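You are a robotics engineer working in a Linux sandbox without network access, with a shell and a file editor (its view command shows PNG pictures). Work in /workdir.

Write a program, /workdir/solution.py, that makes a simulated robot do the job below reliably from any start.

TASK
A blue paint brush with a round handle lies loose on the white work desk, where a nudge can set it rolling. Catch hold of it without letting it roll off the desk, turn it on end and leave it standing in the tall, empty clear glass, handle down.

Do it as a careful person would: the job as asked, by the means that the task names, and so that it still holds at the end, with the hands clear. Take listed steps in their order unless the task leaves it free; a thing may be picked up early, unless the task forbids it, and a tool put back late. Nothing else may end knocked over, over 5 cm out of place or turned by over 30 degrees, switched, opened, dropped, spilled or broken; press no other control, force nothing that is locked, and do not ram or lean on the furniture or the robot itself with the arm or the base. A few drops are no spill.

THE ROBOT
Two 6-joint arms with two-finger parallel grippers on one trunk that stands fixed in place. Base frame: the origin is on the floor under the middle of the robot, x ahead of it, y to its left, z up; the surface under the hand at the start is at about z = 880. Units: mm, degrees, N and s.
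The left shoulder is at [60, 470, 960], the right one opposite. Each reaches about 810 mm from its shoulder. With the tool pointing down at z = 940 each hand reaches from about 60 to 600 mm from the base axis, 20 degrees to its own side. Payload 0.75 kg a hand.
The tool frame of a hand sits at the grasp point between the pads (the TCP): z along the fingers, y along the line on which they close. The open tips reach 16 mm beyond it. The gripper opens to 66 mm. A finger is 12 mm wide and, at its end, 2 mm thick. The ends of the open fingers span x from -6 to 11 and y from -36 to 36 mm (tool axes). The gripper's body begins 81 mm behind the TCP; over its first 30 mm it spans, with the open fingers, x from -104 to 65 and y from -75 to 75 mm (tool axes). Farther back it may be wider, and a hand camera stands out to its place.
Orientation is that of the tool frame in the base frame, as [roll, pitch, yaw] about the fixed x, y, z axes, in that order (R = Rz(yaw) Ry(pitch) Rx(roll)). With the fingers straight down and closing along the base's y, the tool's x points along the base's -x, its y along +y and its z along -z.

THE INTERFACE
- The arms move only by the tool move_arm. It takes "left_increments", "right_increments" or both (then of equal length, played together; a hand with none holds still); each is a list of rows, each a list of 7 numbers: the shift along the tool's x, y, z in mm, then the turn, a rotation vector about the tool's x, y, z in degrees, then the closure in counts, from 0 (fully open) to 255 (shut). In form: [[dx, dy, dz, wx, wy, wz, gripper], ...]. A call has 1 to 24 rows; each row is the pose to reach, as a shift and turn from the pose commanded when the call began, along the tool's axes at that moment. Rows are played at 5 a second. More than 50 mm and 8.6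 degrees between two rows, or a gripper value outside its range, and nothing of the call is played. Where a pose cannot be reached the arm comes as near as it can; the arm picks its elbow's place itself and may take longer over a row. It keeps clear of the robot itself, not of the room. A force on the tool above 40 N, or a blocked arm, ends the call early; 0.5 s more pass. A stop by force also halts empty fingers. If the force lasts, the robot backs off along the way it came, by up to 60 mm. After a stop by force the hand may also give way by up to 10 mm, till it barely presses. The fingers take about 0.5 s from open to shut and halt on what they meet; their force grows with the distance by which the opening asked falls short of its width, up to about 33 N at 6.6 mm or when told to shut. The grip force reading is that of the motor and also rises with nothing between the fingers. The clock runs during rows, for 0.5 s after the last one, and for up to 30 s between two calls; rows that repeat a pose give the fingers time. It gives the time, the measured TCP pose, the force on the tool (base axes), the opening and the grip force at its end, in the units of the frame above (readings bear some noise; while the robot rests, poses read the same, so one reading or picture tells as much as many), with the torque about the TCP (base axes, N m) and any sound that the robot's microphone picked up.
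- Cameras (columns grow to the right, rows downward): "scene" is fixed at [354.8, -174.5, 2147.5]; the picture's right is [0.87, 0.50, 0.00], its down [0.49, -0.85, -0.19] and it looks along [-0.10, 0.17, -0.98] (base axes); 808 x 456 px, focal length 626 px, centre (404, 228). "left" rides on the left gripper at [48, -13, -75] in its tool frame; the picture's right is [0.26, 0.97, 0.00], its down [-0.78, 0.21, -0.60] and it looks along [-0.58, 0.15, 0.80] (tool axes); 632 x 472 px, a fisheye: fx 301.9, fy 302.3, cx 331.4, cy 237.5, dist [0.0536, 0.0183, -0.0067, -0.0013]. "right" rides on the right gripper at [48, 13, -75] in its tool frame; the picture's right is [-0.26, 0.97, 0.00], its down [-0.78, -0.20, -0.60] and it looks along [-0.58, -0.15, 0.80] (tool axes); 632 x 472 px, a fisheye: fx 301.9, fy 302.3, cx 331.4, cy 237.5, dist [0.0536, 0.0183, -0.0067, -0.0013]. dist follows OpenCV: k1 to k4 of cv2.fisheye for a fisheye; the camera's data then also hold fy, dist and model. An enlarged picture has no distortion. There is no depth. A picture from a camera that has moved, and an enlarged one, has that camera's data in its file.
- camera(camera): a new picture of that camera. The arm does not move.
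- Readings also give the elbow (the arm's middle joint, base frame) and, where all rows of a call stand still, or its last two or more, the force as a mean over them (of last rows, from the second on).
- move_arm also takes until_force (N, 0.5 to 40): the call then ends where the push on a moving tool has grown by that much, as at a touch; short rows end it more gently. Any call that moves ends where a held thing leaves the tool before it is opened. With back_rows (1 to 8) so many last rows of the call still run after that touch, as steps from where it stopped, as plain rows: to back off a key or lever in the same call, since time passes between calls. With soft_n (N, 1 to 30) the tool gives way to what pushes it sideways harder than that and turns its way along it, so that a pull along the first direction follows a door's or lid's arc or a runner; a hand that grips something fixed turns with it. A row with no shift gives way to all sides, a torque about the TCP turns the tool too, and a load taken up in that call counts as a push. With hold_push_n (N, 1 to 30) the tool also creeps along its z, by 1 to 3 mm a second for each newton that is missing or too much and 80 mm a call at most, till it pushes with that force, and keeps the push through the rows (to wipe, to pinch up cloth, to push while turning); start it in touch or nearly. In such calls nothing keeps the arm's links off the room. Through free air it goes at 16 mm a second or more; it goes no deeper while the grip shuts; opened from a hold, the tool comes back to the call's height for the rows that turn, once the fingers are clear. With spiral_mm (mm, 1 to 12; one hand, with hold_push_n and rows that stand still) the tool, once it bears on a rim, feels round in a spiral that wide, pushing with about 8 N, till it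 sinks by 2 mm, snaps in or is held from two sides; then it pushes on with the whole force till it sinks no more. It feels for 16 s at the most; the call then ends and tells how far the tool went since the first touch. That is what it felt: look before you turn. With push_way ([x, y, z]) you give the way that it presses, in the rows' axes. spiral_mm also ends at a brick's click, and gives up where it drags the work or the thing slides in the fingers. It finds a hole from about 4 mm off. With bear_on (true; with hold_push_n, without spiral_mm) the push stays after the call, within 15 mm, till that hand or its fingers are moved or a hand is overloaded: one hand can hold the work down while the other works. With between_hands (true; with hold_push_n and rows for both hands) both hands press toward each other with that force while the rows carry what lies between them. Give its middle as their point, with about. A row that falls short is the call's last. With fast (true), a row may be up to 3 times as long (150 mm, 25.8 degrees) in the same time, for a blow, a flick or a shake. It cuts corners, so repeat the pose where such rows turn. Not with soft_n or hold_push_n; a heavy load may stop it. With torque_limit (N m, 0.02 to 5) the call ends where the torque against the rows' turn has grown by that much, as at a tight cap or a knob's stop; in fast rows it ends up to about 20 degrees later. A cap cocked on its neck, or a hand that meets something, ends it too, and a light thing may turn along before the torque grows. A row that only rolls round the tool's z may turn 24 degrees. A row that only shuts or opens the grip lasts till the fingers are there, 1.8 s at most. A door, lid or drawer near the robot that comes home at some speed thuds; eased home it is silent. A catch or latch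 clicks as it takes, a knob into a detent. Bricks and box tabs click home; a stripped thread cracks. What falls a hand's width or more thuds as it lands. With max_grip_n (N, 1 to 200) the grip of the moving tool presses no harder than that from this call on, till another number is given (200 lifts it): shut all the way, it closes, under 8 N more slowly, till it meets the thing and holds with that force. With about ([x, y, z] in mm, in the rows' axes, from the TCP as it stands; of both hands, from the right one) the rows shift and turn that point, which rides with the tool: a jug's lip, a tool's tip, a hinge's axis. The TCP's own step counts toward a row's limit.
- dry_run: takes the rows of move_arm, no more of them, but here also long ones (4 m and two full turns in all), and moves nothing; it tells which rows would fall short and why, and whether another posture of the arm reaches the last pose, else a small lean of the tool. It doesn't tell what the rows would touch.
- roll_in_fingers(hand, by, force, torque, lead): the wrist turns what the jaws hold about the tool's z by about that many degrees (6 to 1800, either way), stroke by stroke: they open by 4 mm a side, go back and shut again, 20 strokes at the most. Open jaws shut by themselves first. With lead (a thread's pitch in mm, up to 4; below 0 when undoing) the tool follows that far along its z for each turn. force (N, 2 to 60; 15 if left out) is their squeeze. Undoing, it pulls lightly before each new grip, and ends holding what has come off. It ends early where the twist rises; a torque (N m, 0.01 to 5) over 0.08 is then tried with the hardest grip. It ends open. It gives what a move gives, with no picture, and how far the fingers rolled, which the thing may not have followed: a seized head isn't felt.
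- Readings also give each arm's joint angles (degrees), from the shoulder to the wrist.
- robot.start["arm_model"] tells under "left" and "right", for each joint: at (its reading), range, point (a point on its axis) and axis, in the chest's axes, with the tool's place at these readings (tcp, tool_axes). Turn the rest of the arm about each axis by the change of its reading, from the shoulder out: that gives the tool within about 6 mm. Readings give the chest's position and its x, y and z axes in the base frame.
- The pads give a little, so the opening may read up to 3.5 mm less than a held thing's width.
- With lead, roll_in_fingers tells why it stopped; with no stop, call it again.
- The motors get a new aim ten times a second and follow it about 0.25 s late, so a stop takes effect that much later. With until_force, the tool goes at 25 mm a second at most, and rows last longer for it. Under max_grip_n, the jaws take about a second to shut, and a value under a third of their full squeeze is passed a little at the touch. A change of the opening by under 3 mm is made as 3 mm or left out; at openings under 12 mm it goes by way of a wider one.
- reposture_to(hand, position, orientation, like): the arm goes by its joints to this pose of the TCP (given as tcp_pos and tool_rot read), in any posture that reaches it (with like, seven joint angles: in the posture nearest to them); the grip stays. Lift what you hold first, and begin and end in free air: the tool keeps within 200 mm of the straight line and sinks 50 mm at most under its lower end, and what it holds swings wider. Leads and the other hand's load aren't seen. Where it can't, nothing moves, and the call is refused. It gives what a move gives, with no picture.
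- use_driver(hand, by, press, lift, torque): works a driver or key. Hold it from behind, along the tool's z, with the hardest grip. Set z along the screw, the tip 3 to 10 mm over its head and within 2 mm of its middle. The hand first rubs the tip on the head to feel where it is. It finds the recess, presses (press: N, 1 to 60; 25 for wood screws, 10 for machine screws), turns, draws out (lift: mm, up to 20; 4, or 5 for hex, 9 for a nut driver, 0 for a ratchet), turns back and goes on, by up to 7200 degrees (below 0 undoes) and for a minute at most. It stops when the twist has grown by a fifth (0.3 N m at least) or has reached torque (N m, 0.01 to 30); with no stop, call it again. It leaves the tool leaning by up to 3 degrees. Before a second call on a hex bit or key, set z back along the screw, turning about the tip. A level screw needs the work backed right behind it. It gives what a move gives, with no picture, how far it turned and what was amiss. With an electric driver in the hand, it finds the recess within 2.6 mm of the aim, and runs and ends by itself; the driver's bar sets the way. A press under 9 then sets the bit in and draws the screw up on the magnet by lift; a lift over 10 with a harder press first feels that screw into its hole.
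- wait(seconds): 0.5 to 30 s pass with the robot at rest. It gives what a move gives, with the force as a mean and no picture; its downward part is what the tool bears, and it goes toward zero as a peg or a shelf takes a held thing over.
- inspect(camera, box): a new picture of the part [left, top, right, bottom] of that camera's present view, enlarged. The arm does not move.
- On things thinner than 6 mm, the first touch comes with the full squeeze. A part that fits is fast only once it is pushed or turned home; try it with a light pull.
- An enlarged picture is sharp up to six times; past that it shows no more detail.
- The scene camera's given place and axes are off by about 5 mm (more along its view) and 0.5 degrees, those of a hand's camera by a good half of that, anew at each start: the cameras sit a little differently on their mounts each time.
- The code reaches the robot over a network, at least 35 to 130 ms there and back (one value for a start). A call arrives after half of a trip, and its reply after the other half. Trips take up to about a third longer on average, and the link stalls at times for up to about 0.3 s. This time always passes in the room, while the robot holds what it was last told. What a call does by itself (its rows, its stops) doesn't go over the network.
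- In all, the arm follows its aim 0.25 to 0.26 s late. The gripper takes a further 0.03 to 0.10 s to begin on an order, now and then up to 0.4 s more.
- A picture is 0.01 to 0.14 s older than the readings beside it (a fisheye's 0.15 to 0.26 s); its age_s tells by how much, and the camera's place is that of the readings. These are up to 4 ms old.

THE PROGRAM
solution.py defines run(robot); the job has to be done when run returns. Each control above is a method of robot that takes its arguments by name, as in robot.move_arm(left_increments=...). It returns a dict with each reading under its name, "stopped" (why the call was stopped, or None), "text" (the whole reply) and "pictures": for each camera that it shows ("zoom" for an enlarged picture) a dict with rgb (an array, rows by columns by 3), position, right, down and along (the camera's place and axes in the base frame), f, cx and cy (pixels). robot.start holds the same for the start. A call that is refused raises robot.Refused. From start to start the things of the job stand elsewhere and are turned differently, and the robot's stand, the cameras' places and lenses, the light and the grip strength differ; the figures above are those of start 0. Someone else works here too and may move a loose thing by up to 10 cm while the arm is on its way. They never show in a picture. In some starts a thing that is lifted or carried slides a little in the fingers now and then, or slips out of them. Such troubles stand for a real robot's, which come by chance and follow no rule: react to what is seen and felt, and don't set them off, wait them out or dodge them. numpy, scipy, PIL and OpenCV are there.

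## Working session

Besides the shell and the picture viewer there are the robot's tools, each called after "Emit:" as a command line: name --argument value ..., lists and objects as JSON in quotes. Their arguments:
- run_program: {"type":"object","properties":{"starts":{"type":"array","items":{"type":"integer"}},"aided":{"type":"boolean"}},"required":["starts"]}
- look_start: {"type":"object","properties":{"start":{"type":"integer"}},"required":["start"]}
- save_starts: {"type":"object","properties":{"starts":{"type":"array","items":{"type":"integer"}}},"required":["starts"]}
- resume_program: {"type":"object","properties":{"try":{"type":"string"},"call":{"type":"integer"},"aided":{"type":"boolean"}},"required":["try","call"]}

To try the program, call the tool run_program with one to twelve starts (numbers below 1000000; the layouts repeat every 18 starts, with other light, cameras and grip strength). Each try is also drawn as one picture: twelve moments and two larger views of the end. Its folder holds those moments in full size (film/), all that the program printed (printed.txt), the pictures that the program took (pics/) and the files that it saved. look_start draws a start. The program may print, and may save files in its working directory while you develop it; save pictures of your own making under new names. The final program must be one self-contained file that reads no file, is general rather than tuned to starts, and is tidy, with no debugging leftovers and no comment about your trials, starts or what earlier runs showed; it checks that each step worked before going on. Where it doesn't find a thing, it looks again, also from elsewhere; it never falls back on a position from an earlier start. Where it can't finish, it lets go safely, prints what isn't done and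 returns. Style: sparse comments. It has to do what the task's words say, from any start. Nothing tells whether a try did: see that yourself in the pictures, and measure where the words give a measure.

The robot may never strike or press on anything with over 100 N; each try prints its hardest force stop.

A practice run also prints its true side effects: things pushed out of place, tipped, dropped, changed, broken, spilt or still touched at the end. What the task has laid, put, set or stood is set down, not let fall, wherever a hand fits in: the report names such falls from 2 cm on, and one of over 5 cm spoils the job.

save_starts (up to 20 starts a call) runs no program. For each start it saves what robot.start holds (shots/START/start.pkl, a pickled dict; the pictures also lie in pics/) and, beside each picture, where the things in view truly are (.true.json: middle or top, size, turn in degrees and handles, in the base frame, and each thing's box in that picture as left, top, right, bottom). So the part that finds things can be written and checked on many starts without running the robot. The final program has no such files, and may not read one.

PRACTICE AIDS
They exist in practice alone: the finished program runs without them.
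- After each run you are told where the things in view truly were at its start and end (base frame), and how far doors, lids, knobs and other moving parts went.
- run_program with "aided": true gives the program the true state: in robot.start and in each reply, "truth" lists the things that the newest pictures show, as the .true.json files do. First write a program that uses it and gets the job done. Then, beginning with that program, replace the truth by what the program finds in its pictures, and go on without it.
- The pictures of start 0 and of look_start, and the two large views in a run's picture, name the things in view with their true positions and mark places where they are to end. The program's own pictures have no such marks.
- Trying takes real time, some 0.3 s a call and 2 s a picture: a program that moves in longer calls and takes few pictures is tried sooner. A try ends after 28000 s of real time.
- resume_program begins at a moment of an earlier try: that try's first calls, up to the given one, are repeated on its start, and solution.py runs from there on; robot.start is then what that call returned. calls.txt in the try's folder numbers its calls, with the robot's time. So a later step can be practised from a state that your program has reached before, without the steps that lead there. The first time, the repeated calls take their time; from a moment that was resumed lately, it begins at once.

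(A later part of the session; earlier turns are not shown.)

```bash
cd /workdir; cat dev/parts/25_measure.py dev/parts/30_arm.py dev/parts/40_plan.py
```

```text
def registered(pic, outline, glass):
    """The picture with its camera's pose corrected so that the rim falls on the glass."""
    rays = outline - pic["position"]

    def corrected(x):
        return Rotation.from_rotvec(np.radians(x[:3])).as_matrix(), pic["position"] + x[3:]

    def misfit(x):
        spin, position = corrected(x)
        turned = rays @ spin.T
        hits = position + turned * ((RIM - position[2]) / turned[:, 2:])
        off = np.linalg.norm(hits[:, :2] - glass[:2], axis=1) - RIM_RADIUS
        return np.concatenate([off / 0.6, x[:3] / 4, x[3:] / 15])

    shift = glass - circle_centre(outline)[0]
    spin, position = corrected(least_squares(misfit, np.concatenate([np.zeros(3), shift])).x)
    return dict(pic, position=position, **{key: spin @ pic[key] for key in CAMERA_AXES})


def upright_rod(pic, expected):
    """The handle near where it is expected: (camera, ray to its lower end, ray to its upper end)."""
    middle = expected.end + expected.axis * HANDLE / 2
    across = unit(np.cross(expected.axis, middle - pic["position"]))
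    patch = Patch(pic, middle, 170, across, expected.axis)
    best, least = None, np.inf
    for rod in blue_rods(patch, 45):
        low, high = sorted(rod, key=lambda point: point @ expected.axis)
        length = norm(high - low)
        off = abs(((low + high) / 2 - middle) @ across)
        if length < 1.5 * HANDLE and unit(high - low) @ expected.axis > 0.75 and off < 90 and off - length < least:
            best, least = (pic["position"], unit(low - pic["position"]), unit(high - pic["position"])), off - length
    return best


def triangulate(sightings, expected):
    """The brush that fits the sightings best, and by how many millimetres it misses them."""
    tilts = frame(expected.axis, X + Y)[:, :2]

    def brush_for(x):
        return Brush(expected.end + x[:3], unit(expected.axis + tilts @ x[3:]))

    def misses(x):
        brush, out = brush_for(x), []
        for camera, low, high in sightings:
            out += [*np.cross(brush.end - camera, low), (brush.end - camera) @ unit(np.cross(high, brush.axis))]
        return np.array(out)

    x = least_squares(lambda x: np.concatenate([misses(x), x[:3] / 30, x[3:] / 0.2]), np.zeros(5)).x
    return brush_for(x), float(np.abs(misses(x)).max())


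# ---------------------------------------------------------------- moving

Pose = namedtuple("Pose", "point axes")
JOINT_LIMITS = np.array([[-172, 172], [-100, 67], [28, 172], [-172, 172], [8, 123], [-172, 172]])
TIP = 16.0
OPEN, STRADDLE, CAGE = 66.0, 38.0, 18.0


def box_points(*spans):
    lines = [np.linspace(a, b, int(np.ceil((b - a) / 22)) + 1) for a, b in spans]
    return np.array(list(itertools.product(*lines)))


# Fingers, rail, camera, side box and wrist, in the tool frame.
HAND = np.vstack([box_points((-8, 8), (-22, 22), (0, TIP)), box_points((-20, 20), (-42, 42), (-30, -30)),
                  box_points((-27, 27), (-47, 47), (-60, -60)), box_points((-40, 28), (-77, 77), (-112, -78)),
                  box_points((40, 67), (-27, 27), (-98, -68)), box_points((-117, -55), (-27, 27), (-145, -93)),
                  box_points((-40, 25), (-38, 38), (-200, -134))])


def raised(pose, height):
    return Pose(pose.point + Z * height, pose.axes)


def to_base(pose, brush):
    return Brush(pose.point + pose.axes @ brush.end, pose.axes @ brush.axis)


def to_tool(pose, brush):
    return Brush(pose.axes.T @ (brush.end - pose.point), pose.axes.T @ brush.axis)


def brush_points(brush):
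    return brush.end + np.linspace(0, HANDLE + FERRULE + BRISTLES, 16)[:, None] * brush.axis


def hand_points(pose):
    return pose.point + HAND @ pose.axes.T


def glass_clearance(points, glass):
    beside = np.linalg.norm(points[:, :2] - glass[:2], axis=1) - GLASS_RADIUS
    return float(np.hypot(np.maximum(beside, 0), np.maximum(points[:, 2] - RIM, 0)).min())


def gap_between(a, b):
    return float(cKDTree(a).query(b)[0].min())


class Arm:
    def __init__(self, robot, side, on_reply):
        self.robot, self.side, self.on_reply = robot, side, on_reply
        self.outward = 1 if side == "left" else -1
        self.signs = np.array([-self.outward, 1, 1, -self.outward, 1, -self.outward])
        model = robot.start["arm_model"][side]
        shoulder, elbow, wrist = np.array(model["point"])[[1, 3, 5]]
        self.shoulder = shoulder + robot.start["chest position"]
        self.upper, self.fore, self.hand = norm(elbow - shoulder), norm(wrist - elbow), norm(model["tcp"] - wrist)
        self.read(robot.start)
        upper = elbow - shoulder
        self.crook = np.degrees(np.arctan2(upper @ heading(self.joints[0]), upper[2])) - self.joints[1]
        self.opening, self.held = OPEN, None

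        camera = robot.start["pictures"][side]
        self.lens = dict(camera, position=self.pose.axes.T @ (camera["position"] - self.pose.point),
                         **{key: self.pose.axes.T @ camera[key] for key in CAMERA_AXES})

    def read(self, reply):
        self.pose = Pose(np.array(reply[self.side + "_tcp_pos"]),
                         Rotation.from_euler("xyz", reply[self.side + "_tool_rot"], degrees=True).as_matrix())
        self.joints = np.delete(reply[self.side + "_joint angles"], 2) * self.signs
        self.gap = reply[self.side + "_finger_gap"]

    def elbow_at(self, q):
        return self.shoulder + turn(Z, q[0]) @ turn(Y, q[1] + self.crook) @ Z * self.upper

    def pose_at(self, q):
        forearm = turn(Z, q[0]) @ turn(Y, q[1] + q[2] - 90)
        axes = forearm @ Rotation.from_euler("XYX", q[3:], degrees=True).as_matrix() @ turn(Y, 90)
        return Pose(self.elbow_at(q) + forearm[:, 0] * self.fore + axes[:, 2] * self.hand, axes)

    def joints_for(self, pose):
        wrist = pose.point - pose.axes[:, 2] * self.hand - self.shoulder
        span = norm(wrist)
        if not 60 < span < self.upper + self.fore:
            return None
        rise = np.degrees(np.arcsin(wrist[2] / span))
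        at_shoulder, at_wrist = (np.degrees(np.arccos((a * a + span * span - b * b) / (2 * a * span)))
                                 for a, b in ((self.upper, self.fore), (self.fore, self.upper)))
        swing, lift, slope = azimuth(wrist), 90 - rise - at_shoulder - self.crook, rise - at_wrist
        hand = (turn(Z, swing) @ turn(Y, -slope)).T @ pose.axes @ turn(Y, -90)
        return np.array([swing, lift, 90 - lift - slope, *Rotation.from_matrix(hand).as_euler("XYX", degrees=True)])

    def slack(self, *poses):
        """Degrees left to the nearest joint limit over these poses; below zero where out of reach."""
        least = 90.0
        for pose in poses:
            q = self.joints_for(pose)
            if q is None:
                return -90.0
            least = min(least, (q - JOINT_LIMITS[:, 0]).min(), (JOINT_LIMITS[:, 1] - q).min())
        return least

    def points_at(self, q):
        pose = self.pose_at(q)
        parts = [hand_points(pose), np.linspace(pose.point - pose.axes[:, 2] * self.hand, self.elbow_at(q), 12)]
        if self.held:
            parts.append(brush_points(to_base(pose, self.held)))
        return np.vstack(parts)

    def aiming(self, target, bearing, elevation, distance, beyond=0):
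        """The pose from which this hand's camera looks down at the target, or so many degrees beyond it."""
        axes = frame(downward(bearing, elevation - beyond), -Z) @ frame(self.lens["along"], X).T
        return Pose(target - downward(bearing, elevation) * distance - axes @ self.lens["position"], axes)

    def camera(self):
        return dict(self.lens, position=self.pose.point + self.pose.axes @ self.lens["position"],
                    **{key: self.pose.axes @ self.lens[key] for key in CAMERA_AXES})

    def play(self, poses, **options):
        """Go through the poses, the first being the present one. Tells why it stopped early, if so."""
        closure = float(np.clip(255 * (1 - self.opening / OPEN), 0, 255))
        for first in range(0, len(poses) - 1, 24):
            base = poses[first]
            rows = [[*map(float, base.axes.T @ (pose.point - base.point)),
                     *map(float, Rotation.from_matrix(base.axes.T @ pose.axes).as_rotvec(degrees=True)), closure]
                    for pose in poses[first + 1:first + 25]]
            reply = self.robot.move_arm(**{self.side + "_increments": rows}, **options)
            self.on_reply(reply)
            if reply["stopped"]:
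                return reply["stopped"]
        return None

    def line(self, goal, step=25.0, **options):
        start = self.pose
        spin = Rotation.from_matrix(start.axes.T @ goal.axes).as_rotvec()
        count = int(max(norm(goal.point - start.point) / step, np.degrees(norm(spin)) / 6)) + 1
        poses = [Pose(start.point + (goal.point - start.point) * k,
                      start.axes @ Rotation.from_rotvec(spin * k).as_matrix()) for k in np.linspace(0, 1, count + 1)]
        return self.play(poses + [goal], **options)

    def settle(self, goal, within):
        """The soft joints stop short of their aim: go on until the readings agree with it."""
        for _ in range(3):
            if norm(goal.point - self.pose.point) < within and angle_between(goal.axes, self.pose.axes) < 2:
                break
            stopped = self.line(goal, 15)
            if stopped:
                return stopped
        return None

    def joint_path(self, start, goal):
        count = int(np.abs(goal - start).max() / 7) + 1
        while True:
            path = np.linspace(start, goal, count + 1)
            poses = [self.pose_at(q) for q in path]
            if all(norm(a.point - b.point) < 32 and angle_between(a.axes, b.axes) < 7.5
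                   for a, b in zip(poses, poses[1:])):
                return path
            count = int(count * 1.2) + 1

    def press(self, force, rows):
        """Creep straight down until the tool pushes with that force."""
        return self.play([self.pose] * (rows + 1), hold_push_n=force, push_way=(-self.pose.axes[2]).tolist())

    def fingers(self, opening, rows=2, **options):
        self.opening = opening
        return self.play([self.pose] * (rows + 1), **options)


# ---------------------------------------------------------------- planning

# at: distance from the handle's end. facing: +1 with the hand's camera on the handle's side.
# lean: the hand's tilt away from its camera. final: whether this hold serves for the glass.
Grasp = namedtuple("Grasp", "arm at facing lean skew final")
Entry = namedtuple("Entry", "bearing tilt")
DeskMap = namedtuple("DeskMap", "patch bare hidden")
HOVER_HEIGHTS = (130.0, 55.0, 16.0)
FINAL_HOLDS = (176.0, 160.0)
FLOOR = RIM - GLASS_DEPTH


def pinch_point(grasp):
    lean = np.radians(grasp.lean)
    return Z * (TIP - (BRUSH_RADIUS - 6 * abs(np.sin(lean))) / np.cos(lean))


def grasp_pose(brush, grasp):
    """The fingertips on the desk, one on each side of the brush."""
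    camera_side = turn(Z, grasp.skew) @ brush.axis * -grasp.facing
    lean = np.radians(grasp.lean)
    axes = frame(camera_side * np.sin(lean) - Z * np.cos(lean), camera_side)
    return Pose(brush.end + brush.axis * grasp.at - axes @ pinch_point(grasp), axes)


def hold_for(grasp, at):
    lean = np.radians(grasp.lean)
    axis = -grasp.facing * (X * np.cos(lean) + Z * np.sin(lean))
    return Brush(pinch_point(grasp) - axis * at, axis)


def present_grasp(grasp, held):
    """The grasp as it has become after the brush turned or slid in the fingers."""
    lean = np.degrees(np.arcsin(-grasp.facing * held.axis[2]))
    return grasp._replace(at=float((pinch_point(grasp) - held.end) @ held.axis), lean=float(lean), skew=0)


def entry_pose(held, entry, glass, depth, short=0.0):
    """The hand's pose with the handle's end that deep under the rim; it straightens on the way down."""
    way = heading(entry.bearing)
    inside = max(depth, 0.0)
    slope = np.tan(np.radians(entry.tilt * max(1 - inside / GLASS_DEPTH, 0)))
    axes = frame(Z - way * slope, way) @ frame(held.axis, Z).T
    end = glass - Z * depth + way * (slope * inside / 2 - short)
    return Pose(end - axes @ held.end, axes)


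ENTRY_STAGES = ((-45.0, 75.0), (-22.0, 0.0), (25.0, 0.0), (75.0, 0.0), (GLASS_DEPTH - 16, 0.0))


def backed_off(pose):
    return Pose(pose.point - unit(flat(pose.axes[:, 2])) * 95 + Z * 25, pose.axes)


def entry_poses(held, entry, glass):
    poses = [entry_pose(held, entry, glass, *stage) for stage in ENTRY_STAGES + ((GLASS_DEPTH, 0),)]
    return poses + [backed_off(poses[-1])]


def clears_rim(held, entry, glass):
    """Whether the hand stays off the glass with the handle as good as on its bottom."""
    return glass_clearance(hand_points(entry_pose(held, entry, glass, GLASS_DEPTH - 8)), glass) > 8


def plan_entry(arm, held, glass):
    radial = azimuth(glass - arm.shoulder)
    best, best_score = None, -np.inf
    for offset, tilt in itertools.product((0, 12, -12, 24, -24, 36, -36, 50, -50), (0, 8, 15, 22)):
        entry = Entry(radial + offset, tilt)
        cost = 0.3 * tilt + 0.05 * abs(entry.bearing + 90 * arm.outward)
        if 16 - cost <= best_score:
            continue
        poses = entry_poses(held, entry, glass)
        slack = arm.slack(*poses)
        if slack > 2 and min(slack, 16) - cost > best_score and hand_points(poses[-1])[:, 0].max() < FREE_STRIP[1]:
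            best, best_score = entry, min(slack, 16) - cost
    return best if best and clears_rim(held, best, glass) else None


def desk_map(pic, brush, robot_points):
    """Where the desk is bare, the brush's own place included, and where the picture doesn't show it."""
    patch = Patch(pic, X * 330 + Z * DESK, 600)
    bare, hidden = patch.bare_desk().astype(np.uint8), (~patch.seen).astype(np.uint8)
    cv2.line(bare, *map(tuple, patch.pixels(brush_points(brush)[[0, -1]]).tolist()), 1, 17)
    rays = robot_points - pic["position"]
    for pixel in patch.pixels(pic["position"] + rays * (DESK - pic["position"][2]) / rays[:, 2:]).tolist():
        cv2.circle(hidden, tuple(pixel), 35, 1, -1)
    return DeskMap(patch, bare > 0, hidden > 0)


def could_be_standing(brush, glass):
    """A brush in the glass, taken for a lying one, seems to run out from the glass's foot."""
    foot = flat(glass - brush.end)
    return abs(foot @ np.cross(Z, brush.axis)) < GLASS_RADIUS + 15 and -25 < foot @ brush.axis < HANDLE


def footing(desk, brush, at):
    """Whether there is bare desk for a fingertip on each side of that place."""
    sides = np.concatenate([np.arange(11, 27, 2), -np.arange(11, 27, 2)])[:, None] * np.cross(Z, brush.axis)
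    points = brush.end + (at + np.arange(-10, 11, 2))[:, None, None] * brush.axis + sides
    return desk.patch.sample(desk.bare | desk.hidden, points).mean() > 0.93


def reaches(grasp, brush, glass):
    pose = grasp_pose(brush, grasp)
    return (grasp.arm.slack(pose, raised(pose, HOVER_HEIGHTS[1]), raised(pose, HOVER_HEIGHTS[0])) > 0
            and glass_clearance(hand_points(pose), glass) > 22)


def final_grasps(arms, glass):
    for arm, lean in itertools.product(arms, (18, 10, 26, 0)):
        grasp = Grasp(arm, FINAL_HOLDS[0], 1, lean, 0, True)
        if plan_entry(arm, hold_for(grasp, grasp.at), glass):
            for at, skew in itertools.product(FINAL_HOLDS, (0, 6, -6, 12, -12)):
                yield grasp._replace(at=at, skew=skew)


def shifting_grasps(arms):
    for at, arm, lean, facing in itertools.product((120, 100, 140, 80, 160, 60, 40), arms, (0, 15, -15, 28), (1, -1)):
        yield Grasp(arm, float(at), facing, lean, 0, False)


def plan_grasp(arms, brush, glass, desk):
    for grasp in itertools.chain(final_grasps(arms, glass), shifting_grasps(arms)):
        if reaches(grasp, brush, glass) and footing(desk, brush, grasp.at):
            return grasp
    raise Lost("no hand can get at the brush where it lies")


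def plan_resting_place(arms, grasp, brush, glass, desk):
    """A bare spot near the brush from which a hand can take it to the glass; best square to the desk's edge."""
    room = cv2.distanceTransform(desk.bare.astype(np.uint8), cv2.DIST_L2, 3)
    middle = brush.end + brush.axis * 112
    spots = []
    for x, y, bearing in itertools.product(range(260, 481, 20), range(-300, 421, 30), range(0, 360, 30)):
        centre, axis = np.array([x, y, DESK + BRUSH_RADIUS]), heading(bearing)
        spot = Brush(centre - axis * 112, axis)
        points = brush_points(spot)
        free = desk.patch.sample(room, points)
        if free.min() > 12 and free[5:13].min() > 45 and glass_clearance(points, glass) > 70:
            cost = norm(centre - middle) + 150 * abs(axis[1]) + 40 * (1 - axis @ brush.axis) - min(free[5:13].min(), 110)
            spots.append((cost, spot))
    finals = [final for final in final_grasps(arms, glass) if final.skew == 0]
    for _, spot in sorted(spots, key=lambda item: item[0]):
        if reaches(grasp, spot, glass):
            for final in finals:
                pose = grasp_pose(spot, final)
                if (final.arm.slack(pose, raised(pose, HOVER_HEIGHTS[0])) > 8
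                        and glass_clearance(hand_points(pose), glass) > 50):
                    return spot
    raise Trouble("no room to lay the brush down for a better hold")


def plan_views(watcher, worker_points, entry, glass):
    """Poses from which the free hand's camera sees both the rim and the brush, the best pair first."""
    views = []
    for bearing, elevation, distance in itertools.product(range(-180, 180, 15), (35, 45, 55), (270, 320, 380)):
        pose = watcher.aiming(glass + Z * 35, bearing, elevation, distance)
        slack = watcher.slack(pose)
        if slack < 2 or heading(bearing) @ heading(entry.bearing) > 0.5:
            continue
        points = hand_points(pose)
        if points[:, 0].max() > FREE_STRIP[1] - 10 or gap_between(worker_points, points) < 70:
            continue
        sight = downward(bearing, elevation)
        behind = glass + sight * GLASS_HEIGHT / -sight[2]
        cost = 0.1 * abs(elevation - 45) + 0.02 * (distance - 270) + 0.04 * max(abs(behind[0] - 380) - 80, 0)
        views.append((cost + 0.2 * max(10 - slack, 0), sight, pose))
    ordered = []
    if len(views) > 1:
        pair = min(itertools.combinations(range(len(views)), 2), key=lambda pair: sum(views[i][0] for i in pair)
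                   + 60 * max(views[pair[0]][1] @ views[pair[1]][1] - 0.76, 0) + 20 * max(0.6 - views[pair[0]][1] @ views[pair[1]][1], 0))
        ordered = [views[i] for i in pair]
        for view in sorted(views, key=lambda view: view[0]):
            if all(view[1] @ other[1] < 0.94 for other in ordered):
                ordered.append(view)
    return [pose for _, _, pose in ordered[:5]]
```

```bash
cd /workdir; cat dev/parts/50_job.py
```

```text
# ---------------------------------------------------------------- the job

GRIP_FORCE, PRESS_FORCE = 25, 4
EMPTY_GAP = 1.5
ATTEMPTS = 10


class Job:
    def __init__(self, robot):
        self.robot = robot
        self.arms = [Arm(robot, side, self.take_readings) for side in ("left", "right")]
        self.glass = self.desk = self.grasp = self.source = None
        self.maybe_in_glass = False
        self.views, self.way_out = [], []

    def take_readings(self, reply):
        for arm in self.arms:
            arm.read(reply)

    def other(self, arm):
        return self.arms[arm is self.arms[0]]

    def holder(self):
        return next((arm for arm in self.arms if arm.held), None)

    def pause(self, seconds):
        self.take_readings(self.robot.wait(seconds=seconds))

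    def picture(self, camera):
        return self.robot.camera(camera=camera)["pictures"][camera]

    def close_up(self, arm, points, margin):
        """An enlarged picture of these points, by that arm's camera or else by the scene camera."""
        camera = arm.camera() if arm else self.robot.start["pictures"]["scene"]
        rows, columns = camera["rgb"].shape[:2]
        u, v = project(camera, np.array(points))
        pad = margin * camera["f"] / norm(np.mean(points, 0) - camera["position"])
        box = np.clip([u.min() - pad, v.min() - pad, u.max() + pad, v.max() + pad], 0, [columns, rows] * 2)
        name = arm.side if arm else "scene"
        if min(box[2:] - box[:2]) < 16:
            return self.picture(name)
        return self.robot.inspect(camera=name, box=[int(edge) for edge in box])["pictures"]["zoom"]

    def check(self, stopped=None):
        arm = self.holder()
        if arm and stopped:
            self.pause(1.0)
        if arm and arm.gap < EMPTY_GAP:
            arm.held = None
            raise Setback("the brush slipped out of the fingers")
        if stopped:
            raise Setback(f"a move was cut short ({stopped})")

    def is_clear(self, points, others):
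        x, y, z = points.T
        among_tall_things = (x > FREE_STRIP[1]) | ((x > 440) & (y < -440))
        if z.min() < DESK + 35 or (z[among_tall_things] < RIM + 170).any() or others.query(points)[0].min() < 35:
            return False
        if self.glass is None:
            return z.min() > RIM + 25
        standing_brush = 90 if self.maybe_in_glass and not self.holder() else 0
        return glass_clearance(points - Z * standing_brush, self.glass) > 32

    def ways_up(self, arm, pose):
        """Poses above this one from which to swing freely, as (detour, pose)."""
        inward = unit(flat(arm.shoulder - pose.point))
        ways = [(0.0, pose)]
        for rise, back in itertools.product((30, 60, 100, 150, 200), (0, 50)):
            above = Pose(pose.point + Z * rise + inward * back, pose.axes)
            if arm.slack(above) < -6:
                continue
            if back and self.glass is not None:
                sweep = np.linspace(hand_points(pose), hand_points(above), 8)
                if glass_clearance(np.vstack(sweep), self.glass) < min(glass_clearance(sweep[0], self.glass) - 1, 30):
                    continue
            if not back or pose.point[2] > DESK + 60:
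                ways.append((rise + 3.0 * back, above))
        return ways

    def travel(self, arm, goal):
        """Swing to the goal by the joints, rising first or coming down last where the way isn't clear."""
        other = self.other(arm)
        others = cKDTree(other.points_at(other.joints))
        routes = itertools.product(self.ways_up(arm, arm.pose), self.ways_up(arm, goal))
        for (rise, start), (drop, end) in sorted(routes, key=lambda route: route[0][0] + route[1][0]):
            if arm.slack(end) < -6:
                continue
            path = arm.joint_path(arm.joints_for(start) if rise else arm.joints, arm.joints_for(end))
            if all(self.is_clear(arm.points_at(q), others) for q in path):
                if rise:
                    self.check(arm.line(start))
                path = arm.joint_path(arm.joints, path[-1])
                self.check(arm.play([arm.pose_at(q) for q in (*path, path[-1])]))
                if drop:
                    self.check(arm.line(goal))
                return
        raise NoWay(f"no clear way for the {arm.side} arm")

    def park(self, arm):
        place = np.array([280.0, 410.0 * arm.outward, RIM + 110])
        if norm(arm.pose.point - place) > 25:
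            self.travel(arm, Pose(place, frame(-Z, arm.shoulder - place)))

    def park_both(self):
        first, second = sorted(self.arms, key=lambda arm: -arm.pose.point[2])
        try:
            self.park(first)
        except NoWay:
            first, second = second, first
            self.park(first)
        self.park(second)

    def hand_pictures(self, height):
        """Pictures of the desk from several places, past the fingers, as (arm, picture, middle of the view)."""
        for arm, (y, bearing) in itertools.product(self.arms, ((330, 0), (160, 30), (0, 45), (-130, 60))):
            target = np.array([380.0, y * arm.outward, height])
            poses = [arm.aiming(target, -bearing * arm.outward, slope,
                                (RIM + 215 - height) / np.sin(np.radians(slope)), 22) for slope in (70, 60, 50)]
            pose = next((pose for pose in poses if arm.slack(pose) > 0), None)
            if pose and not arm.held:
                arm.opening = OPEN
                try:
                    self.park(self.other(arm))
                    self.travel(arm, pose)
                except NoWay:
                    continue
                yield arm, self.picture(arm.side), target

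    def glass_in(self, arm, pic, centre, half):
        """(share of the rim that shows in a close-up, the rim's centre); (0, None) if too little does."""
        share, outline = rim_outline(pic, centre, half)
        if share > 0.3:
            guess = circle_centre(outline)[0]
            share, outline = rim_outline(self.close_up(arm, [guess], 55), guess, 60)
        return (share, circle_centre(outline)[0]) if share > 0.6 else (0.0, None)

    def glass_from_above(self):
        return self.glass_in(None, self.picture("scene"), X * 200, 450)

    def find_glass(self):
        share, self.glass = self.glass_from_above()
        if not share:
            self.park_both()
            share, self.glass = self.glass_from_above()
        if share:
            return
        best = None
        for arm, pic, middle in self.hand_pictures(RIM):
            share, best = max((share, best), self.glass_in(arm, pic, middle, 250), key=lambda seen: seen[0])
            if share > 0.85:
                break
        if not share:
            raise Lost("the glass is nowhere to be seen")
        self.glass = best

    def glass_has_moved(self):
        """A quick look from above; a glass that the arms hide counts as unmoved."""
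        share, glass = self.glass_in(None, self.picture("scene"), self.glass, 160)
        if not share or norm(glass - self.glass) < 12:
            return False
        self.glass = glass
        return True

    def find_brush(self):
        """The brush where it lies; maps the free desk on the way."""
        scene = self.picture("scene")
        robot_points = np.vstack([arm.points_at(arm.joints) for arm in self.arms])
        views = itertools.chain([(scene, [330, 60, 0], 560)],
                                ((pic, middle, 330) for _, pic, middle in self.hand_pictures(DESK)))
        for pic, middle, half in views:
            brush = lying_brush(pic, middle, half)
            if brush and not (self.maybe_in_glass and could_be_standing(brush, self.glass)):
                self.maybe_in_glass, self.desk = False, desk_map(scene, brush, robot_points)
                return brush
        raise Lost("the brush is nowhere to be seen on the desk")

    def touch_down(self, arm, pose):
        """Lower the fingertips onto the desk. Joint friction hides a light touch, so look for a standstill."""
        self.check(arm.press(PRESS_FORCE, 10))
        for _ in range(8):
            height = arm.pose.point[2]
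            if height < pose.point[2] - 17:
                raise Setback("nothing under the fingertips")
            self.check(arm.press(PRESS_FORCE, 5))
            if height - arm.pose.point[2] < 1.0:
                break
        if arm.pose.point[2] > pose.point[2] + 13:
            raise Setback("something is in the fingertips' way")

    def follow(self, grasp, brush, allowed):
        """The brush as the hand's own camera sees it now; it must not have strayed from where it was."""
        place = brush.end + brush.axis * grasp.at
        seen = lying_brush(self.picture(grasp.arm.side), place, 240, 30)
        if not seen or norm(seen.end + seen.axis * grasp.at - place) > allowed or seen.axis @ brush.axis < 0.96:
            raise Setback("the brush has moved")
        return seen

    def pick_up(self, grasp, brush):
        arm = grasp.arm
        self.park(self.other(arm))
        arm.opening = STRADDLE
        self.travel(arm, raised(grasp_pose(brush, grasp), HOVER_HEIGHTS[0]))
        brush = self.follow(grasp, brush, 70)
        for height, allowed in zip(HOVER_HEIGHTS[1:], (24, 16)):
            pose = grasp_pose(brush, grasp)
            if glass_clearance(hand_points(pose), self.glass) < 3 or arm.slack(pose) < -6:
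                raise Setback("the brush lies too near the glass or too far off")
            self.check(arm.line(raised(pose, height), 15))
            brush = self.follow(grasp, brush, allowed)
        for _ in range(5):
            off = grasp_pose(brush, grasp).point - arm.pose.point
            if abs(off @ np.cross(Z, brush.axis)) < 3.5 and abs(off @ brush.axis) < 5:
                break
            self.check(arm.line(raised(grasp_pose(brush, grasp), HOVER_HEIGHTS[-1]), 8))
            brush = self.follow(grasp, brush, 10)

        self.touch_down(arm, grasp_pose(brush, grasp))
        brush = self.follow(grasp, brush, 12)
        arm.opening = CAGE
        self.check(arm.press(PRESS_FORCE, 4))
        self.check(arm.fingers(0, 6, max_grip_n=GRIP_FORCE))
        if not EMPTY_GAP < arm.gap < 13:
            self.let_go(arm)
            raise Setback("the fingers missed the brush")
        pinch = arm.pose.point + arm.pose.axes @ pinch_point(grasp)
        arm.held = hold_for(grasp, (pinch - brush.end) @ brush.axis)
        self.grasp, self.source = grasp, brush
        self.check(arm.line(raised(arm.pose, 60), 8))

    def let_go(self, arm):
        """Open by stages, so that the brush comes to rest between the fingers."""
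        arm.held = None
        arm.fingers(CAGE, 5)
        arm.fingers(STRADDLE, 4)
        arm.line(raised(arm.pose, 60), 10)

    def lay_down(self, arm, spot):
        pose = grasp_pose(spot, present_grasp(self.grasp, arm.held))
        self.park(self.other(arm))
        self.travel(arm, raised(pose, 60))
        self.check(arm.line(raised(pose, 20), 12))
        self.touch_down(arm, pose)
        self.let_go(arm)

    def sight(self, watcher, expected):
        """One look at the handle, from a camera whose pose is corrected by the rim in the same picture."""
        pic = self.close_up(watcher, [self.glass, expected.end, expected.end + expected.axis * HANDLE * 0.8], 65)
        share, outline = rim_outline(pic, self.glass, 110)
        if share < 0.5 or norm(circle_centre(outline)[0] - self.glass) > 60:
            return None
        return upright_rod(registered(pic, outline, self.glass), expected)

    def measure(self, watcher, expected):
        """Where the brush is relative to the glass, from two places; None if it can't be made out."""
        sightings = []
        for view in list(self.views):
            try:
                if norm(view.point - watcher.pose.point) > 20:
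                    self.travel(watcher, view)
                sighting = self.sight(watcher, expected)
            except NoWay:
                sighting = None
            self.views = [other for other in self.views if other is not view]
            self.views.insert(0 if sighting else len(self.views), view)
            if not sighting:
                continue
            for earlier in sightings:
                brush, miss = triangulate([earlier, sighting], expected)
                if miss < 4:
                    return brush
            sightings.append(sighting)
        return None

    def line_up(self, arm, entry, stage):
        """Bring the handle's end to that stage of its way into the glass, and see that it is there."""
        depth, short = stage
        for _ in range(4):
            goal = entry_pose(arm.held, entry, self.glass, *stage)
            self.check(arm.line(goal, 10))
            self.check(arm.settle(goal, 6))
            seen = self.measure(self.other(arm), to_base(arm.pose, arm.held))
            self.check()
            if depth < 0 and self.glass_has_moved():
                raise Setback("the glass has moved")
            if not seen:
                raise Setback("the brush can't be made out at the glass")
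            arm.held = to_tool(arm.pose, seen)
            if arm.slack(*entry_poses(arm.held, entry, self.glass)) < -4 or not clears_rim(arm.held, entry, self.glass):
                raise Setback("the brush has shifted in the fingers")
            if depth > 0 and norm(flat(seen.end - self.glass)) > RIM_RADIUS:
                raise Setback("the handle is outside the glass")
            wanted = to_base(entry_pose(arm.held, entry, self.glass, *stage), arm.held)
            if short or norm(flat(seen.end - wanted.end)) < (8 if depth < 0 else 13):
                return
        raise Setback("the handle won't line up with the glass")

    def stand_in_glass(self, arm, entry):
        poses = entry_poses(arm.held, entry, self.glass)
        sweep = np.vstack([arm.points_at(arm.joints_for(pose)) for pose in poses])
        self.views = plan_views(self.other(arm), sweep, entry, self.glass)
        self.travel(arm, poses[0])
        self.maybe_in_glass = True
        for stage in ENTRY_STAGES:
            self.line_up(arm, entry, stage)
            self.way_out.insert(0, arm.pose)

        floor = entry_pose(arm.held, entry, self.glass, GLASS_DEPTH + 1)
        for _ in range(5):
            left = arm.pose.point[2] - floor.point[2]
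            if left < 2.5:
                break
            self.check(arm.line(raised(floor, max(left - 7, 0)), 2.5))
        if arm.pose.point[2] - floor.point[2] > 12:
            raise Setback("the handle doesn't reach the bottom of the glass")
        arm.held = None
        arm.fingers(CAGE, 5)
        self.leave_glass(arm)

    def leave_glass(self, arm):
        """Back away from the glass: with the brush by the way it came, without it open-handed."""
        way_out, self.way_out = self.way_out, []
        if not way_out:
            return
        if arm.held:
            for pose in way_out:
                if pose.point[2] > arm.pose.point[2] - 5:
                    arm.line(pose, 10)
            self.check()
        if not arm.held:
            arm.fingers(OPEN, 5)
            away = backed_off(arm.pose)
            arm.line(raised(arm.pose, 15), 8)
            arm.line(away, 10)

    def stands(self):
        """Whether the handle rises out of the glass, steeply and with its upper end at the right height."""
        self.pause(1.5)
        neck = self.measure(self.other(self.grasp.arm), Brush(flat(self.glass) + Z * (FLOOR + HANDLE - 6), -Z))
        if not neck or neck.axis[2] > -0.85:
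            return False
        at_rim = neck.end + neck.axis * (RIM - neck.end[2]) / neck.axis[2]
        return norm(at_rim - self.glass) < GLASS_RADIUS + 4 and abs(neck.end[2] - FLOOR - HANDLE + 6) < 22

    def fetch(self):
        self.park_both()
        self.find_glass()
        brush = self.find_brush()
        self.pick_up(plan_grasp(self.arms, brush, self.glass, self.desk), brush)

    def attempt(self):
        """Take the job on from whatever state it is in; True once the brush stands in the glass."""
        if self.grasp:
            self.leave_glass(self.grasp.arm)
        if self.holder():
            self.park(self.other(self.holder()))
            self.find_glass()
        elif self.maybe_in_glass and self.stands():
            return True
        else:
            self.fetch()
            self.glass_has_moved()

        arm = self.holder()
        entry = self.grasp.final and plan_entry(arm, arm.held, self.glass)
        if not entry:
            grasp = present_grasp(self.grasp, arm.held)
            self.lay_down(arm, plan_resting_place(self.arms, grasp, self.source, self.glass, self.desk))
            return False
        self.stand_in_glass(arm, entry)
        return self.stands()

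    def work(self):
        lost = 0
        for _ in range(ATTEMPTS):
            try:
                if self.attempt():
                    return
            except Setback as setback:
                lost += isinstance(setback, Lost)
                if lost > 1:
                    raise Trouble(setback) from None
                print(f"Taking a fresh look: {setback}.")
        raise Trouble("too many attempts failed")

    def clear_hands(self):
        """Put the brush back if it is still held, and take both hands away."""
        try:
            if self.grasp:
                self.leave_glass(self.grasp.arm)
            if self.holder():
                self.lay_down(self.holder(), self.source)
            self.park_both()
        except (Setback, self.robot.Refused) as hindrance:
            print(f"The hands couldn't be cleared away: {hindrance}.")


def run(robot):
    job = Job(robot)
    try:
        job.work()
        print("The brush stands in the glass, handle down.")
    except (Trouble, robot.Refused) as trouble:
        print(f"Not done: the brush wasn't seen standing in the glass ({trouble}).")
    job.clear_hands()
```

Emit:
run_program --starts '[19,24,21,18,28,25]' --aided true

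```text
start 19: the program ran to its end; ended at 120 s after 82 calls; force stops 0; side effects: none; picture: runs/016_start19/film.png
truly, at the start (base frame, mm): art brush middle [381.0, 196.0, 885.0], turned -47.0 degrees; jar of brushes top [322.0, 36.0, 894.0], turned 6.0 degrees; tall glass middle [322.0, 36.0, 955.0], turned 6.0 degrees; focal bead middle [500.0, 250.0, 891.0], turned -90.0 degrees; focal bead middle [520.0, 215.0, 891.0], turned -90.0 degrees; focal bead middle [500.0, 180.0, 891.0], turned -90.0 degrees; wet resin bezel pendant middle [520.0, 350.0, 882.0], turned -70.0 degrees; cured resin bezel pendant middle [500.0, 415.0, 882.0], turned -105.0 degrees; jewelry pliers middle [593.0, 166.0, 888.0], turned -70.0 degrees; picked heart charm middle [532.0, -150.0, 887.0], turned -84.0 degrees; green finished dish middle [525.0, 520.0, 891.0], turned -90.0 degrees; pink pick dish middle [570.0, 10.0, 891.0], turned -90.0 degrees; picked star charm middle [560.0, -150.0, 887.0], turned -90.0 degrees; cream sorting dish middle [560.0, -150.0, 891.0], turned -90.0 degrees; picked bear charm middle [588.0, -150.0, 887.0], turned -90.0 degrees; resin curing lamp start button middle [765.0, 365.0, 969.0], slid to -0.0 (shut 0.0, open 3.0)
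truly, at the end (base frame, mm): art brush middle [342.0, 40.0, 1005.0], turned 4.0 degrees; jar of brushes top [322.0, 36.0, 894.0], turned 6.0 degrees; cured resin bezel pendant middle [500.0, 415.0, 882.0], turned -105.0 degrees; ordered wristlet middle [520.0, -633.0, 1021.0], turned 0.0 degrees; badge kit middle [523.0, -450.0, 883.0], turned -90.0 degrees; wet resin bezel pendant middle [520.0, 350.0, 882.0], turned -70.0 degrees; badge kit middle [531.0, -385.0, 883.0], turned -90.0 degrees; focal bead middle [500.0, 250.0, 891.0], turned -90.0 degrees; green finished dish middle [525.0, 520.0, 891.0], turned -90.0 degrees; badge kit middle [533.0, -320.0, 883.0], turned -90.0 degrees; order stand middle [520.0, -580.0, 985.0], turned -90.0 degrees; focal bead middle [520.0, 215.0, 891.0], turned -90.0 degrees; focal bead middle [500.0, 180.0, 891.0], turned -90.0 degrees; badge press lever middle [699.0, -437.0, 1128.0], turned to -0.0 degrees (shut 0.0, open 55.0); tall glass middle [322.0, 36.0, 955.0], turned 6.0 degrees; letter stamping press letter dial middle [666.0, -575.0, 1007.0], turned to 0.0 degrees (shut 0.0, open 300.0)
truly, parts that move: resin curing lamp start button slides from 0 (shut) to 3 (open) mm: -0 at the start, -0 to -0 on the way, -0 at the end; badge press lever turns from 0 (shut) to 55 (open) degrees: -0 at the start, -0 to -0 on the way, -0 at the end; eyelet press lever turns from 0 (shut) to 55 (open) degrees: -0 at the start, -0 to -0 on the way, -0 at the end; letter stamping press letter dial turns from 0 (shut) to 300 (open) degrees: 0 at the start, 0 to 0 on the way, 0 at the end

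start 24: the program ran to its end; ended at 123 s after 88 calls; force stops 0; side effects: none; picture: runs/016_start24/film.png
truly, at the start (base frame, mm): art brush middle [393.0, 226.0, 885.0], turned 54.0 degrees; jar of brushes top [384.0, -16.0, 894.0], turned 110.0 degrees; tall glass middle [384.0, -16.0, 955.0], turned 110.0 degrees; focal bead middle [500.0, 230.0, 891.0], turned -90.0 degrees; picked heart charm middle [532.0, -100.0, 887.0], turned -84.0 degrees; focal bead middle [500.0, 300.0, 891.0], turned -90.0 degrees; focal bead middle [520.0, 265.0, 891.0], turned -90.0 degrees; picked star charm middle [560.0, -100.0, 887.0], turned -90.0 degrees; cream sorting dish middle [560.0, -100.0, 891.0], turned -90.0 degrees; picked bear charm middle [588.0, -100.0, 887.0], turned -90.0 degrees; pink pick dish middle [570.0, 60.0, 891.0], turned -90.0 degrees; jewelry pliers middle [593.0, 217.0, 888.0], turned -70.0 degrees; badge kit middle [533.0, -270.0, 883.0], turned -90.0 degrees; wet resin bezel pendant middle [520.0, 400.0, 882.0], turned -70.0 degrees; cured resin bezel pendant middle [500.0, 465.0, 882.0], turned -105.0 degrees; badge kit middle [531.0, -335.0, 883.0], turned -90.0 degrees
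truly, at the end (base frame, mm): art brush middle [381.0, -34.0, 1005.0], turned -105.0 degrees; jar of brushes top [384.0, -16.0, 894.0], turned 110.0 degrees; ordered wristlet middle [520.0, -583.0, 1021.0], turned 0.0 degrees; focal bead middle [500.0, 300.0, 891.0], turned -90.0 degrees; wet resin bezel pendant middle [520.0, 400.0, 882.0], turned -70.0 degrees; badge kit middle [523.0, -400.0, 883.0], turned -90.0 degrees; order stand middle [520.0, -530.0, 985.0], turned -90.0 degrees; badge kit middle [531.0, -335.0, 883.0], turned -90.0 degrees; focal bead middle [520.0, 265.0, 891.0], turned -90.0 degrees; focal bead middle [500.0, 230.0, 891.0], turned -90.0 degrees; badge kit middle [533.0, -270.0, 883.0], turned -90.0 degrees; badge press lever middle [699.0, -387.0, 1128.0], turned to -0.0 degrees (shut 0.0, open 55.0); letter stamping press letter dial middle [666.0, -525.0, 1007.0], turned to 0.0 degrees (shut 0.0, open 300.0); jewelry pliers middle [593.0, 217.0, 888.0], turned -70.0 degrees; letter stamping press lever middle [699.0, -557.0, 1124.0], turned to -0.0 degrees (shut 0.0, open 55.0)
truly, parts that move: badge press lever turns from 0 (shut) to 55 (open) degrees: -0 at the start, -0 to -0 on the way, -0 at the end; resin doser plunger slides from 0 (shut) to 12 (open) mm: -0 at the start, -0 to -0 on the way, -0 at the end; resin curing lamp start button slides from 0 (shut) to 3 (open) mm: -0 at the start, -0 to -0 on the way, -0 at the end; badge press ram slides from 0 (shut) to 48 (open) mm: -0 at the start, -0 to -0 on the way, -0 at the end; bead scale tare button slides from 0 (shut) to 2 (open) mm: -0 at the start, -0 to -0 on the way, -0 at the end; letter stamping press letter dial turns from 0 (shut) to 300 (open) degrees: 0 at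 the start, 0 to 0 on the way, 0 at the end; letter stamping press lever turns from 0 (shut) to 55 (open) degrees: -0 at the start, -0 to -0 on the way, -0 at the end

start 21: the program ran to its end; ended at 79 s after 50 calls; force stops 0; side effects: none; picture: runs/016_start21/film.png
truly, at the start (base frame, mm): art brush middle [419.0, 185.0, 885.0], turned 173.0 degrees; jar of brushes top [362.0, -133.0, 894.0], turned -155.0 degrees; tall glass middle [362.0, -133.0, 955.0], turned -155.0 degrees; focal bead middle [500.0, 230.0, 891.0], turned -90.0 degrees; focal bead middle [500.0, 300.0, 891.0], turned -90.0 degrees; focal bead middle [520.0, 265.0, 891.0], turned -90.0 degrees; picked heart charm middle [532.0, -100.0, 887.0], turned -84.0 degrees; picked star charm middle [560.0, -100.0, 887.0], turned -90.0 degrees; jewelry pliers middle [593.0, 216.0, 888.0], turned -70.0 degrees; cream sorting dish middle [560.0, -100.0, 891.0], turned -90.0 degrees; pink pick dish middle [570.0, 60.0, 891.0], turned -90.0 degrees; wet resin bezel pendant middle [520.0, 400.0, 882.0], turned -70.0 degrees; picked bear charm middle [588.0, -100.0, 887.0], turned -90.0 degrees; badge kit middle [533.0, -270.0, 883.0], turned -90.0 degrees; cured resin bezel pendant middle [500.0, 465.0, 882.0], turned -105.0 degrees; felt buffing block middle [635.0, -200.0, 897.0], turned -85.0 degrees
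truly, at the end (base frame, mm): art brush middle [361.0, -119.0, 1000.0], turned 93.0 degrees; jar of brushes top [362.0, -133.0, 894.0], turned -155.0 degrees; ordered wristlet middle [520.0, -583.0, 1021.0], turned 0.0 degrees; cured resin bezel pendant middle [500.0, 465.0, 882.0], turned -105.0 degrees; badge kit middle [523.0, -400.0, 883.0], turned -90.0 degrees; focal bead middle [500.0, 300.0, 891.0], turned -90.0 degrees; tall glass middle [362.0, -133.0, 955.0], turned -155.0 degrees; wet resin bezel pendant middle [520.0, 400.0, 882.0], turned -70.0 degrees; order stand middle [520.0, -530.0, 985.0], turned -90.0 degrees; badge kit middle [531.0, -335.0, 883.0], turned -90.0 degrees; focal bead middle [520.0, 265.0, 891.0], turned -90.0 degrees; focal bead middle [500.0, 230.0, 891.0], turned -90.0 degrees; badge kit middle [533.0, -270.0, 883.0], turned -90.0 degrees; green finished dish middle [525.0, 570.0, 891.0], turned -90.0 degrees; badge press lever middle [699.0, -387.0, 1128.0], turned to -0.0 degrees (shut 0.0, open 55.0); letter stamping press letter dial middle [666.0, -525.0, 1007.0], turned to 0.0 degrees (shut 0.0, open 300.0)
truly, parts that move: badge press lever turns from 0 (shut) to 55 (open) degrees: -0 at the start, -0 to -0 on the way, -0 at the end; badge press ram slides from 0 (shut) to 48 (open) mm: -0 at the start, -0 to -0 on the way, -0 at the end; bead scale tare button slides from 0 (shut) to 2 (open) mm: -0 at the start, -0 to -0 on the way, -0 at the end; letter stamping press letter dial turns from 0 (shut) to 300 (open) degrees: 0 at the start, 0 to 0 on the way, 0 at the end

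start 18: the program ran to its end; ended at 178 s after 113 calls; force stops 0; side effects: none; picture: runs/016_start18/film.png
truly, at the start (base frame, mm): art brush middle [359.0, 204.0, 885.0], turned 66.0 degrees; jar of brushes top [376.0, -155.0, 894.0], turned -113.0 degrees; tall glass middle [376.0, -155.0, 955.0], turned -113.0 degrees; focal bead middle [500.0, 230.0, 891.0], turned -90.0 degrees; picked heart charm middle [532.0, -100.0, 887.0], turned -84.0 degrees; focal bead middle [500.0, 300.0, 891.0], turned -90.0 degrees; focal bead middle [520.0, 265.0, 891.0], turned -90.0 degrees; picked star charm middle [560.0, -100.0, 887.0], turned -90.0 degrees; cream sorting dish middle [560.0, -100.0, 891.0], turned -90.0 degrees; jewelry pliers middle [593.0, 217.0, 888.0], turned -70.0 degrees; picked bear charm middle [588.0, -100.0, 887.0], turned -90.0 degrees; badge kit middle [533.0, -270.0, 883.0], turned -90.0 degrees; pink pick dish middle [570.0, 60.0, 891.0], turned -90.0 degrees; wet resin bezel pendant middle [520.0, 400.0, 882.0], turned -70.0 degrees; badge kit middle [531.0, -335.0, 883.0], turned -90.0 degrees; felt buffing block middle [635.0, -200.0, 897.0], turned -85.0 degrees
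truly, at the end (base frame, mm): art brush middle [392.0, -167.0, 1005.0], turned -33.0 degrees; jar of brushes top [376.0, -155.0, 894.0], turned -113.0 degrees; tall glass middle [376.0, -155.0, 955.0], turned -113.0 degrees; cured resin bezel pendant middle [500.0, 465.0, 882.0], turned -105.0 degrees; focal bead middle [500.0, 300.0, 891.0], turned -90.0 degrees; wet resin bezel pendant middle [520.0, 400.0, 882.0], turned -70.0 degrees; badge kit middle [523.0, -400.0, 883.0], turned -90.0 degrees; order stand middle [520.0, -530.0, 985.0], turned -90.0 degrees; badge kit middle [531.0, -335.0, 883.0], turned -90.0 degrees; focal bead middle [520.0, 265.0, 891.0], turned -90.0 degrees; focal bead middle [500.0, 230.0, 891.0], turned -90.0 degrees; green finished dish middle [525.0, 570.0, 891.0], turned -90.0 degrees; badge kit middle [533.0, -270.0, 883.0], turned -90.0 degrees; badge press lever middle [699.0, -387.0, 1128.0], turned to -0.0 degrees (shut 0.0, open 55.0); letter stamping press letter dial middle [666.0, -525.0, 1007.0], turned to 0.0 degrees (shut 0.0, open 300.0); jewelry pliers middle [593.0, 217.0, 888.0], turned -70.0 degrees
truly, parts that move: badge press lever turns from 0 (shut) to 55 (open) degrees: -0 at the start, -0 to -0 on the way, -0 at the end; letter stamping press lever turns from 0 (shut) to 55 (open) degrees: -0 at the start, -0 to -0 on the way, -0 at the end; badge press ram slides from 0 (shut) to 48 (open) mm: -0 at the start, -0 to -0 on the way, -0 at the end; bead scale tare button slides from 0 (shut) to 2 (open) mm: -0 at the start, -0 to -0 on the way, -0 at the end; label maker power switch turns from 0 (shut) to 36 (open) degrees: -0 at the start, -0 to -0 on the way, -0 at the end; letter stamping press letter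 dial turns from 0 (shut) to 300 (open) degrees: 0 at the start, 0 to 0 on the way, 0 at the end

start 28: the program ran to its end; ended at 125 s after 84 calls; force stops 0; side effects: none; picture: runs/016_start28/film.png
truly, at the start (base frame, mm): art brush middle [381.0, 248.0, 885.0], turned -120.0 degrees; jar of brushes top [354.0, -14.0, 894.0], turned -27.0 degrees; tall glass middle [354.0, -14.0, 955.0], turned -27.0 degrees; focal bead middle [500.0, 250.0, 891.0], turned -90.0 degrees; focal bead middle [500.0, 180.0, 891.0], turned -90.0 degrees; focal bead middle [520.0, 215.0, 891.0], turned -90.0 degrees; wet resin bezel pendant middle [520.0, 350.0, 882.0], turned -70.0 degrees; cured resin bezel pendant middle [500.0, 415.0, 882.0], turned -105.0 degrees; jewelry pliers middle [593.0, 166.0, 888.0], turned -70.0 degrees; picked heart charm middle [532.0, -150.0, 887.0], turned -84.0 degrees; pink pick dish middle [570.0, 10.0, 891.0], turned -90.0 degrees; picked star charm middle [560.0, -150.0, 887.0], turned -90.0 degrees; cream sorting dish middle [560.0, -150.0, 891.0], turned -90.0 degrees; picked bear charm middle [588.0, -150.0, 887.0], turned -90.0 degrees; green finished dish middle [525.0, 520.0, 891.0], turned -90.0 degrees; badge kit middle [533.0, -320.0, 883.0], turned -90.0 degrees
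truly, at the end (base frame, mm): art brush middle [372.0, -5.0, 1005.0], turned 15.0 degrees; jar of brushes top [354.0, -14.0, 894.0], turned -27.0 degrees; cured resin bezel pendant middle [500.0, 415.0, 882.0], turned -105.0 degrees; ordered wristlet middle [520.0, -633.0, 1021.0], turned 0.0 degrees; badge kit middle [523.0, -450.0, 883.0], turned -90.0 degrees; wet resin bezel pendant middle [520.0, 350.0, 882.0], turned -70.0 degrees; badge kit middle [531.0, -385.0, 883.0], turned -90.0 degrees; green finished dish middle [525.0, 520.0, 891.0], turned -90.0 degrees; focal bead middle [500.0, 250.0, 891.0], turned -90.0 degrees; badge kit middle [533.0, -320.0, 883.0], turned -90.0 degrees; order stand middle [520.0, -580.0, 985.0], turned -90.0 degrees; focal bead middle [520.0, 215.0, 891.0], turned -90.0 degrees; focal bead middle [500.0, 180.0, 891.0], turned -90.0 degrees; badge press lever middle [699.0, -437.0, 1128.0], turned to -0.0 degrees (shut 0.0, open 55.0); letter stamping press letter dial middle [666.0, -575.0, 1007.0], turned to 0.0 degrees (shut 0.0, open 300.0)
truly, parts that move: bead scale tare button slides from 0 (shut) to 2 (open) mm: -0 at the start, -0 to -0 on the way, -0 at the end; badge press lever turns from 0 (shut) to 55 (open) degrees: -0 at the start, -0 to -0 on the way, -0 at the end; letter stamping press letter dial turns from 0 (shut) to 300 (open) degrees: 0 at the start, 0 to 0 on the way, 0 at the end

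start 25: the program ran to its end; ended at 68 s after 41 calls; force stops 0; side effects: none; picture: runs/016_start25/film.png
truly, at the start (base frame, mm): art brush middle [399.0, 144.0, 885.0], turned -114.0 degrees; jar of brushes top [492.0, -22.0, 894.0], turned -159.0 degrees; tall glass middle [492.0, -22.0, 955.0], turned -159.0 degrees; focal bead middle [550.0, 230.0, 891.0], turned -90.0 degrees; focal bead middle [550.0, 300.0, 891.0], turned -90.0 degrees; focal bead middle [570.0, 265.0, 891.0], turned -90.0 degrees; picked heart charm middle [582.0, -100.0, 887.0], turned -84.0 degrees; picked star charm middle [610.0, -100.0, 887.0], turned -90.0 degrees; cream sorting dish middle [610.0, -100.0, 891.0], turned -90.0 degrees; jewelry pliers middle [643.0, 216.0, 888.0], turned -70.0 degrees; pink pick dish middle [620.0, 60.0, 891.0], turned -90.0 degrees; wet resin bezel pendant middle [570.0, 400.0, 882.0], turned -70.0 degrees; picked bear charm middle [638.0, -100.0, 887.0], turned -90.0 degrees; badge kit middle [583.0, -270.0, 883.0], turned -90.0 degrees; badge kit middle [581.0, -335.0, 883.0], turned -90.0 degrees
truly, at the end (base frame, mm): art brush middle [483.0, -3.0, 1006.0], turned 106.0 degrees; jar of brushes top [492.0, -22.0, 894.0], turned -159.0 degrees; ordered wristlet middle [570.0, -583.0, 1021.0], turned 0.0 degrees; focal bead middle [550.0, 300.0, 891.0], turned -90.0 degrees; badge kit middle [573.0, -400.0, 883.0], turned -90.0 degrees; order stand middle [570.0, -530.0, 985.0], turned -90.0 degrees; badge kit middle [581.0, -335.0, 883.0], turned -90.0 degrees; focal bead middle [550.0, 230.0, 891.0], turned -90.0 degrees; focal bead middle [570.0, 265.0, 891.0], turned -90.0 degrees; badge kit middle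 [583.0, -270.0, 883.0], turned -90.0 degrees
truly, parts that move: badge press lever turns from 0 (shut) to 55 (open) degrees: -0 at the start, -0 to -0 on the way, -0 at the end; bead scale tare button slides from 0 (shut) to 2 (open) mm: -0 at the start, -0 to -0 on the way, -0 at the end; badge press ram slides from 0 (shut) to 48 (open) mm: -0 at the start, -0 to -0 on the way, -0 at the end
```

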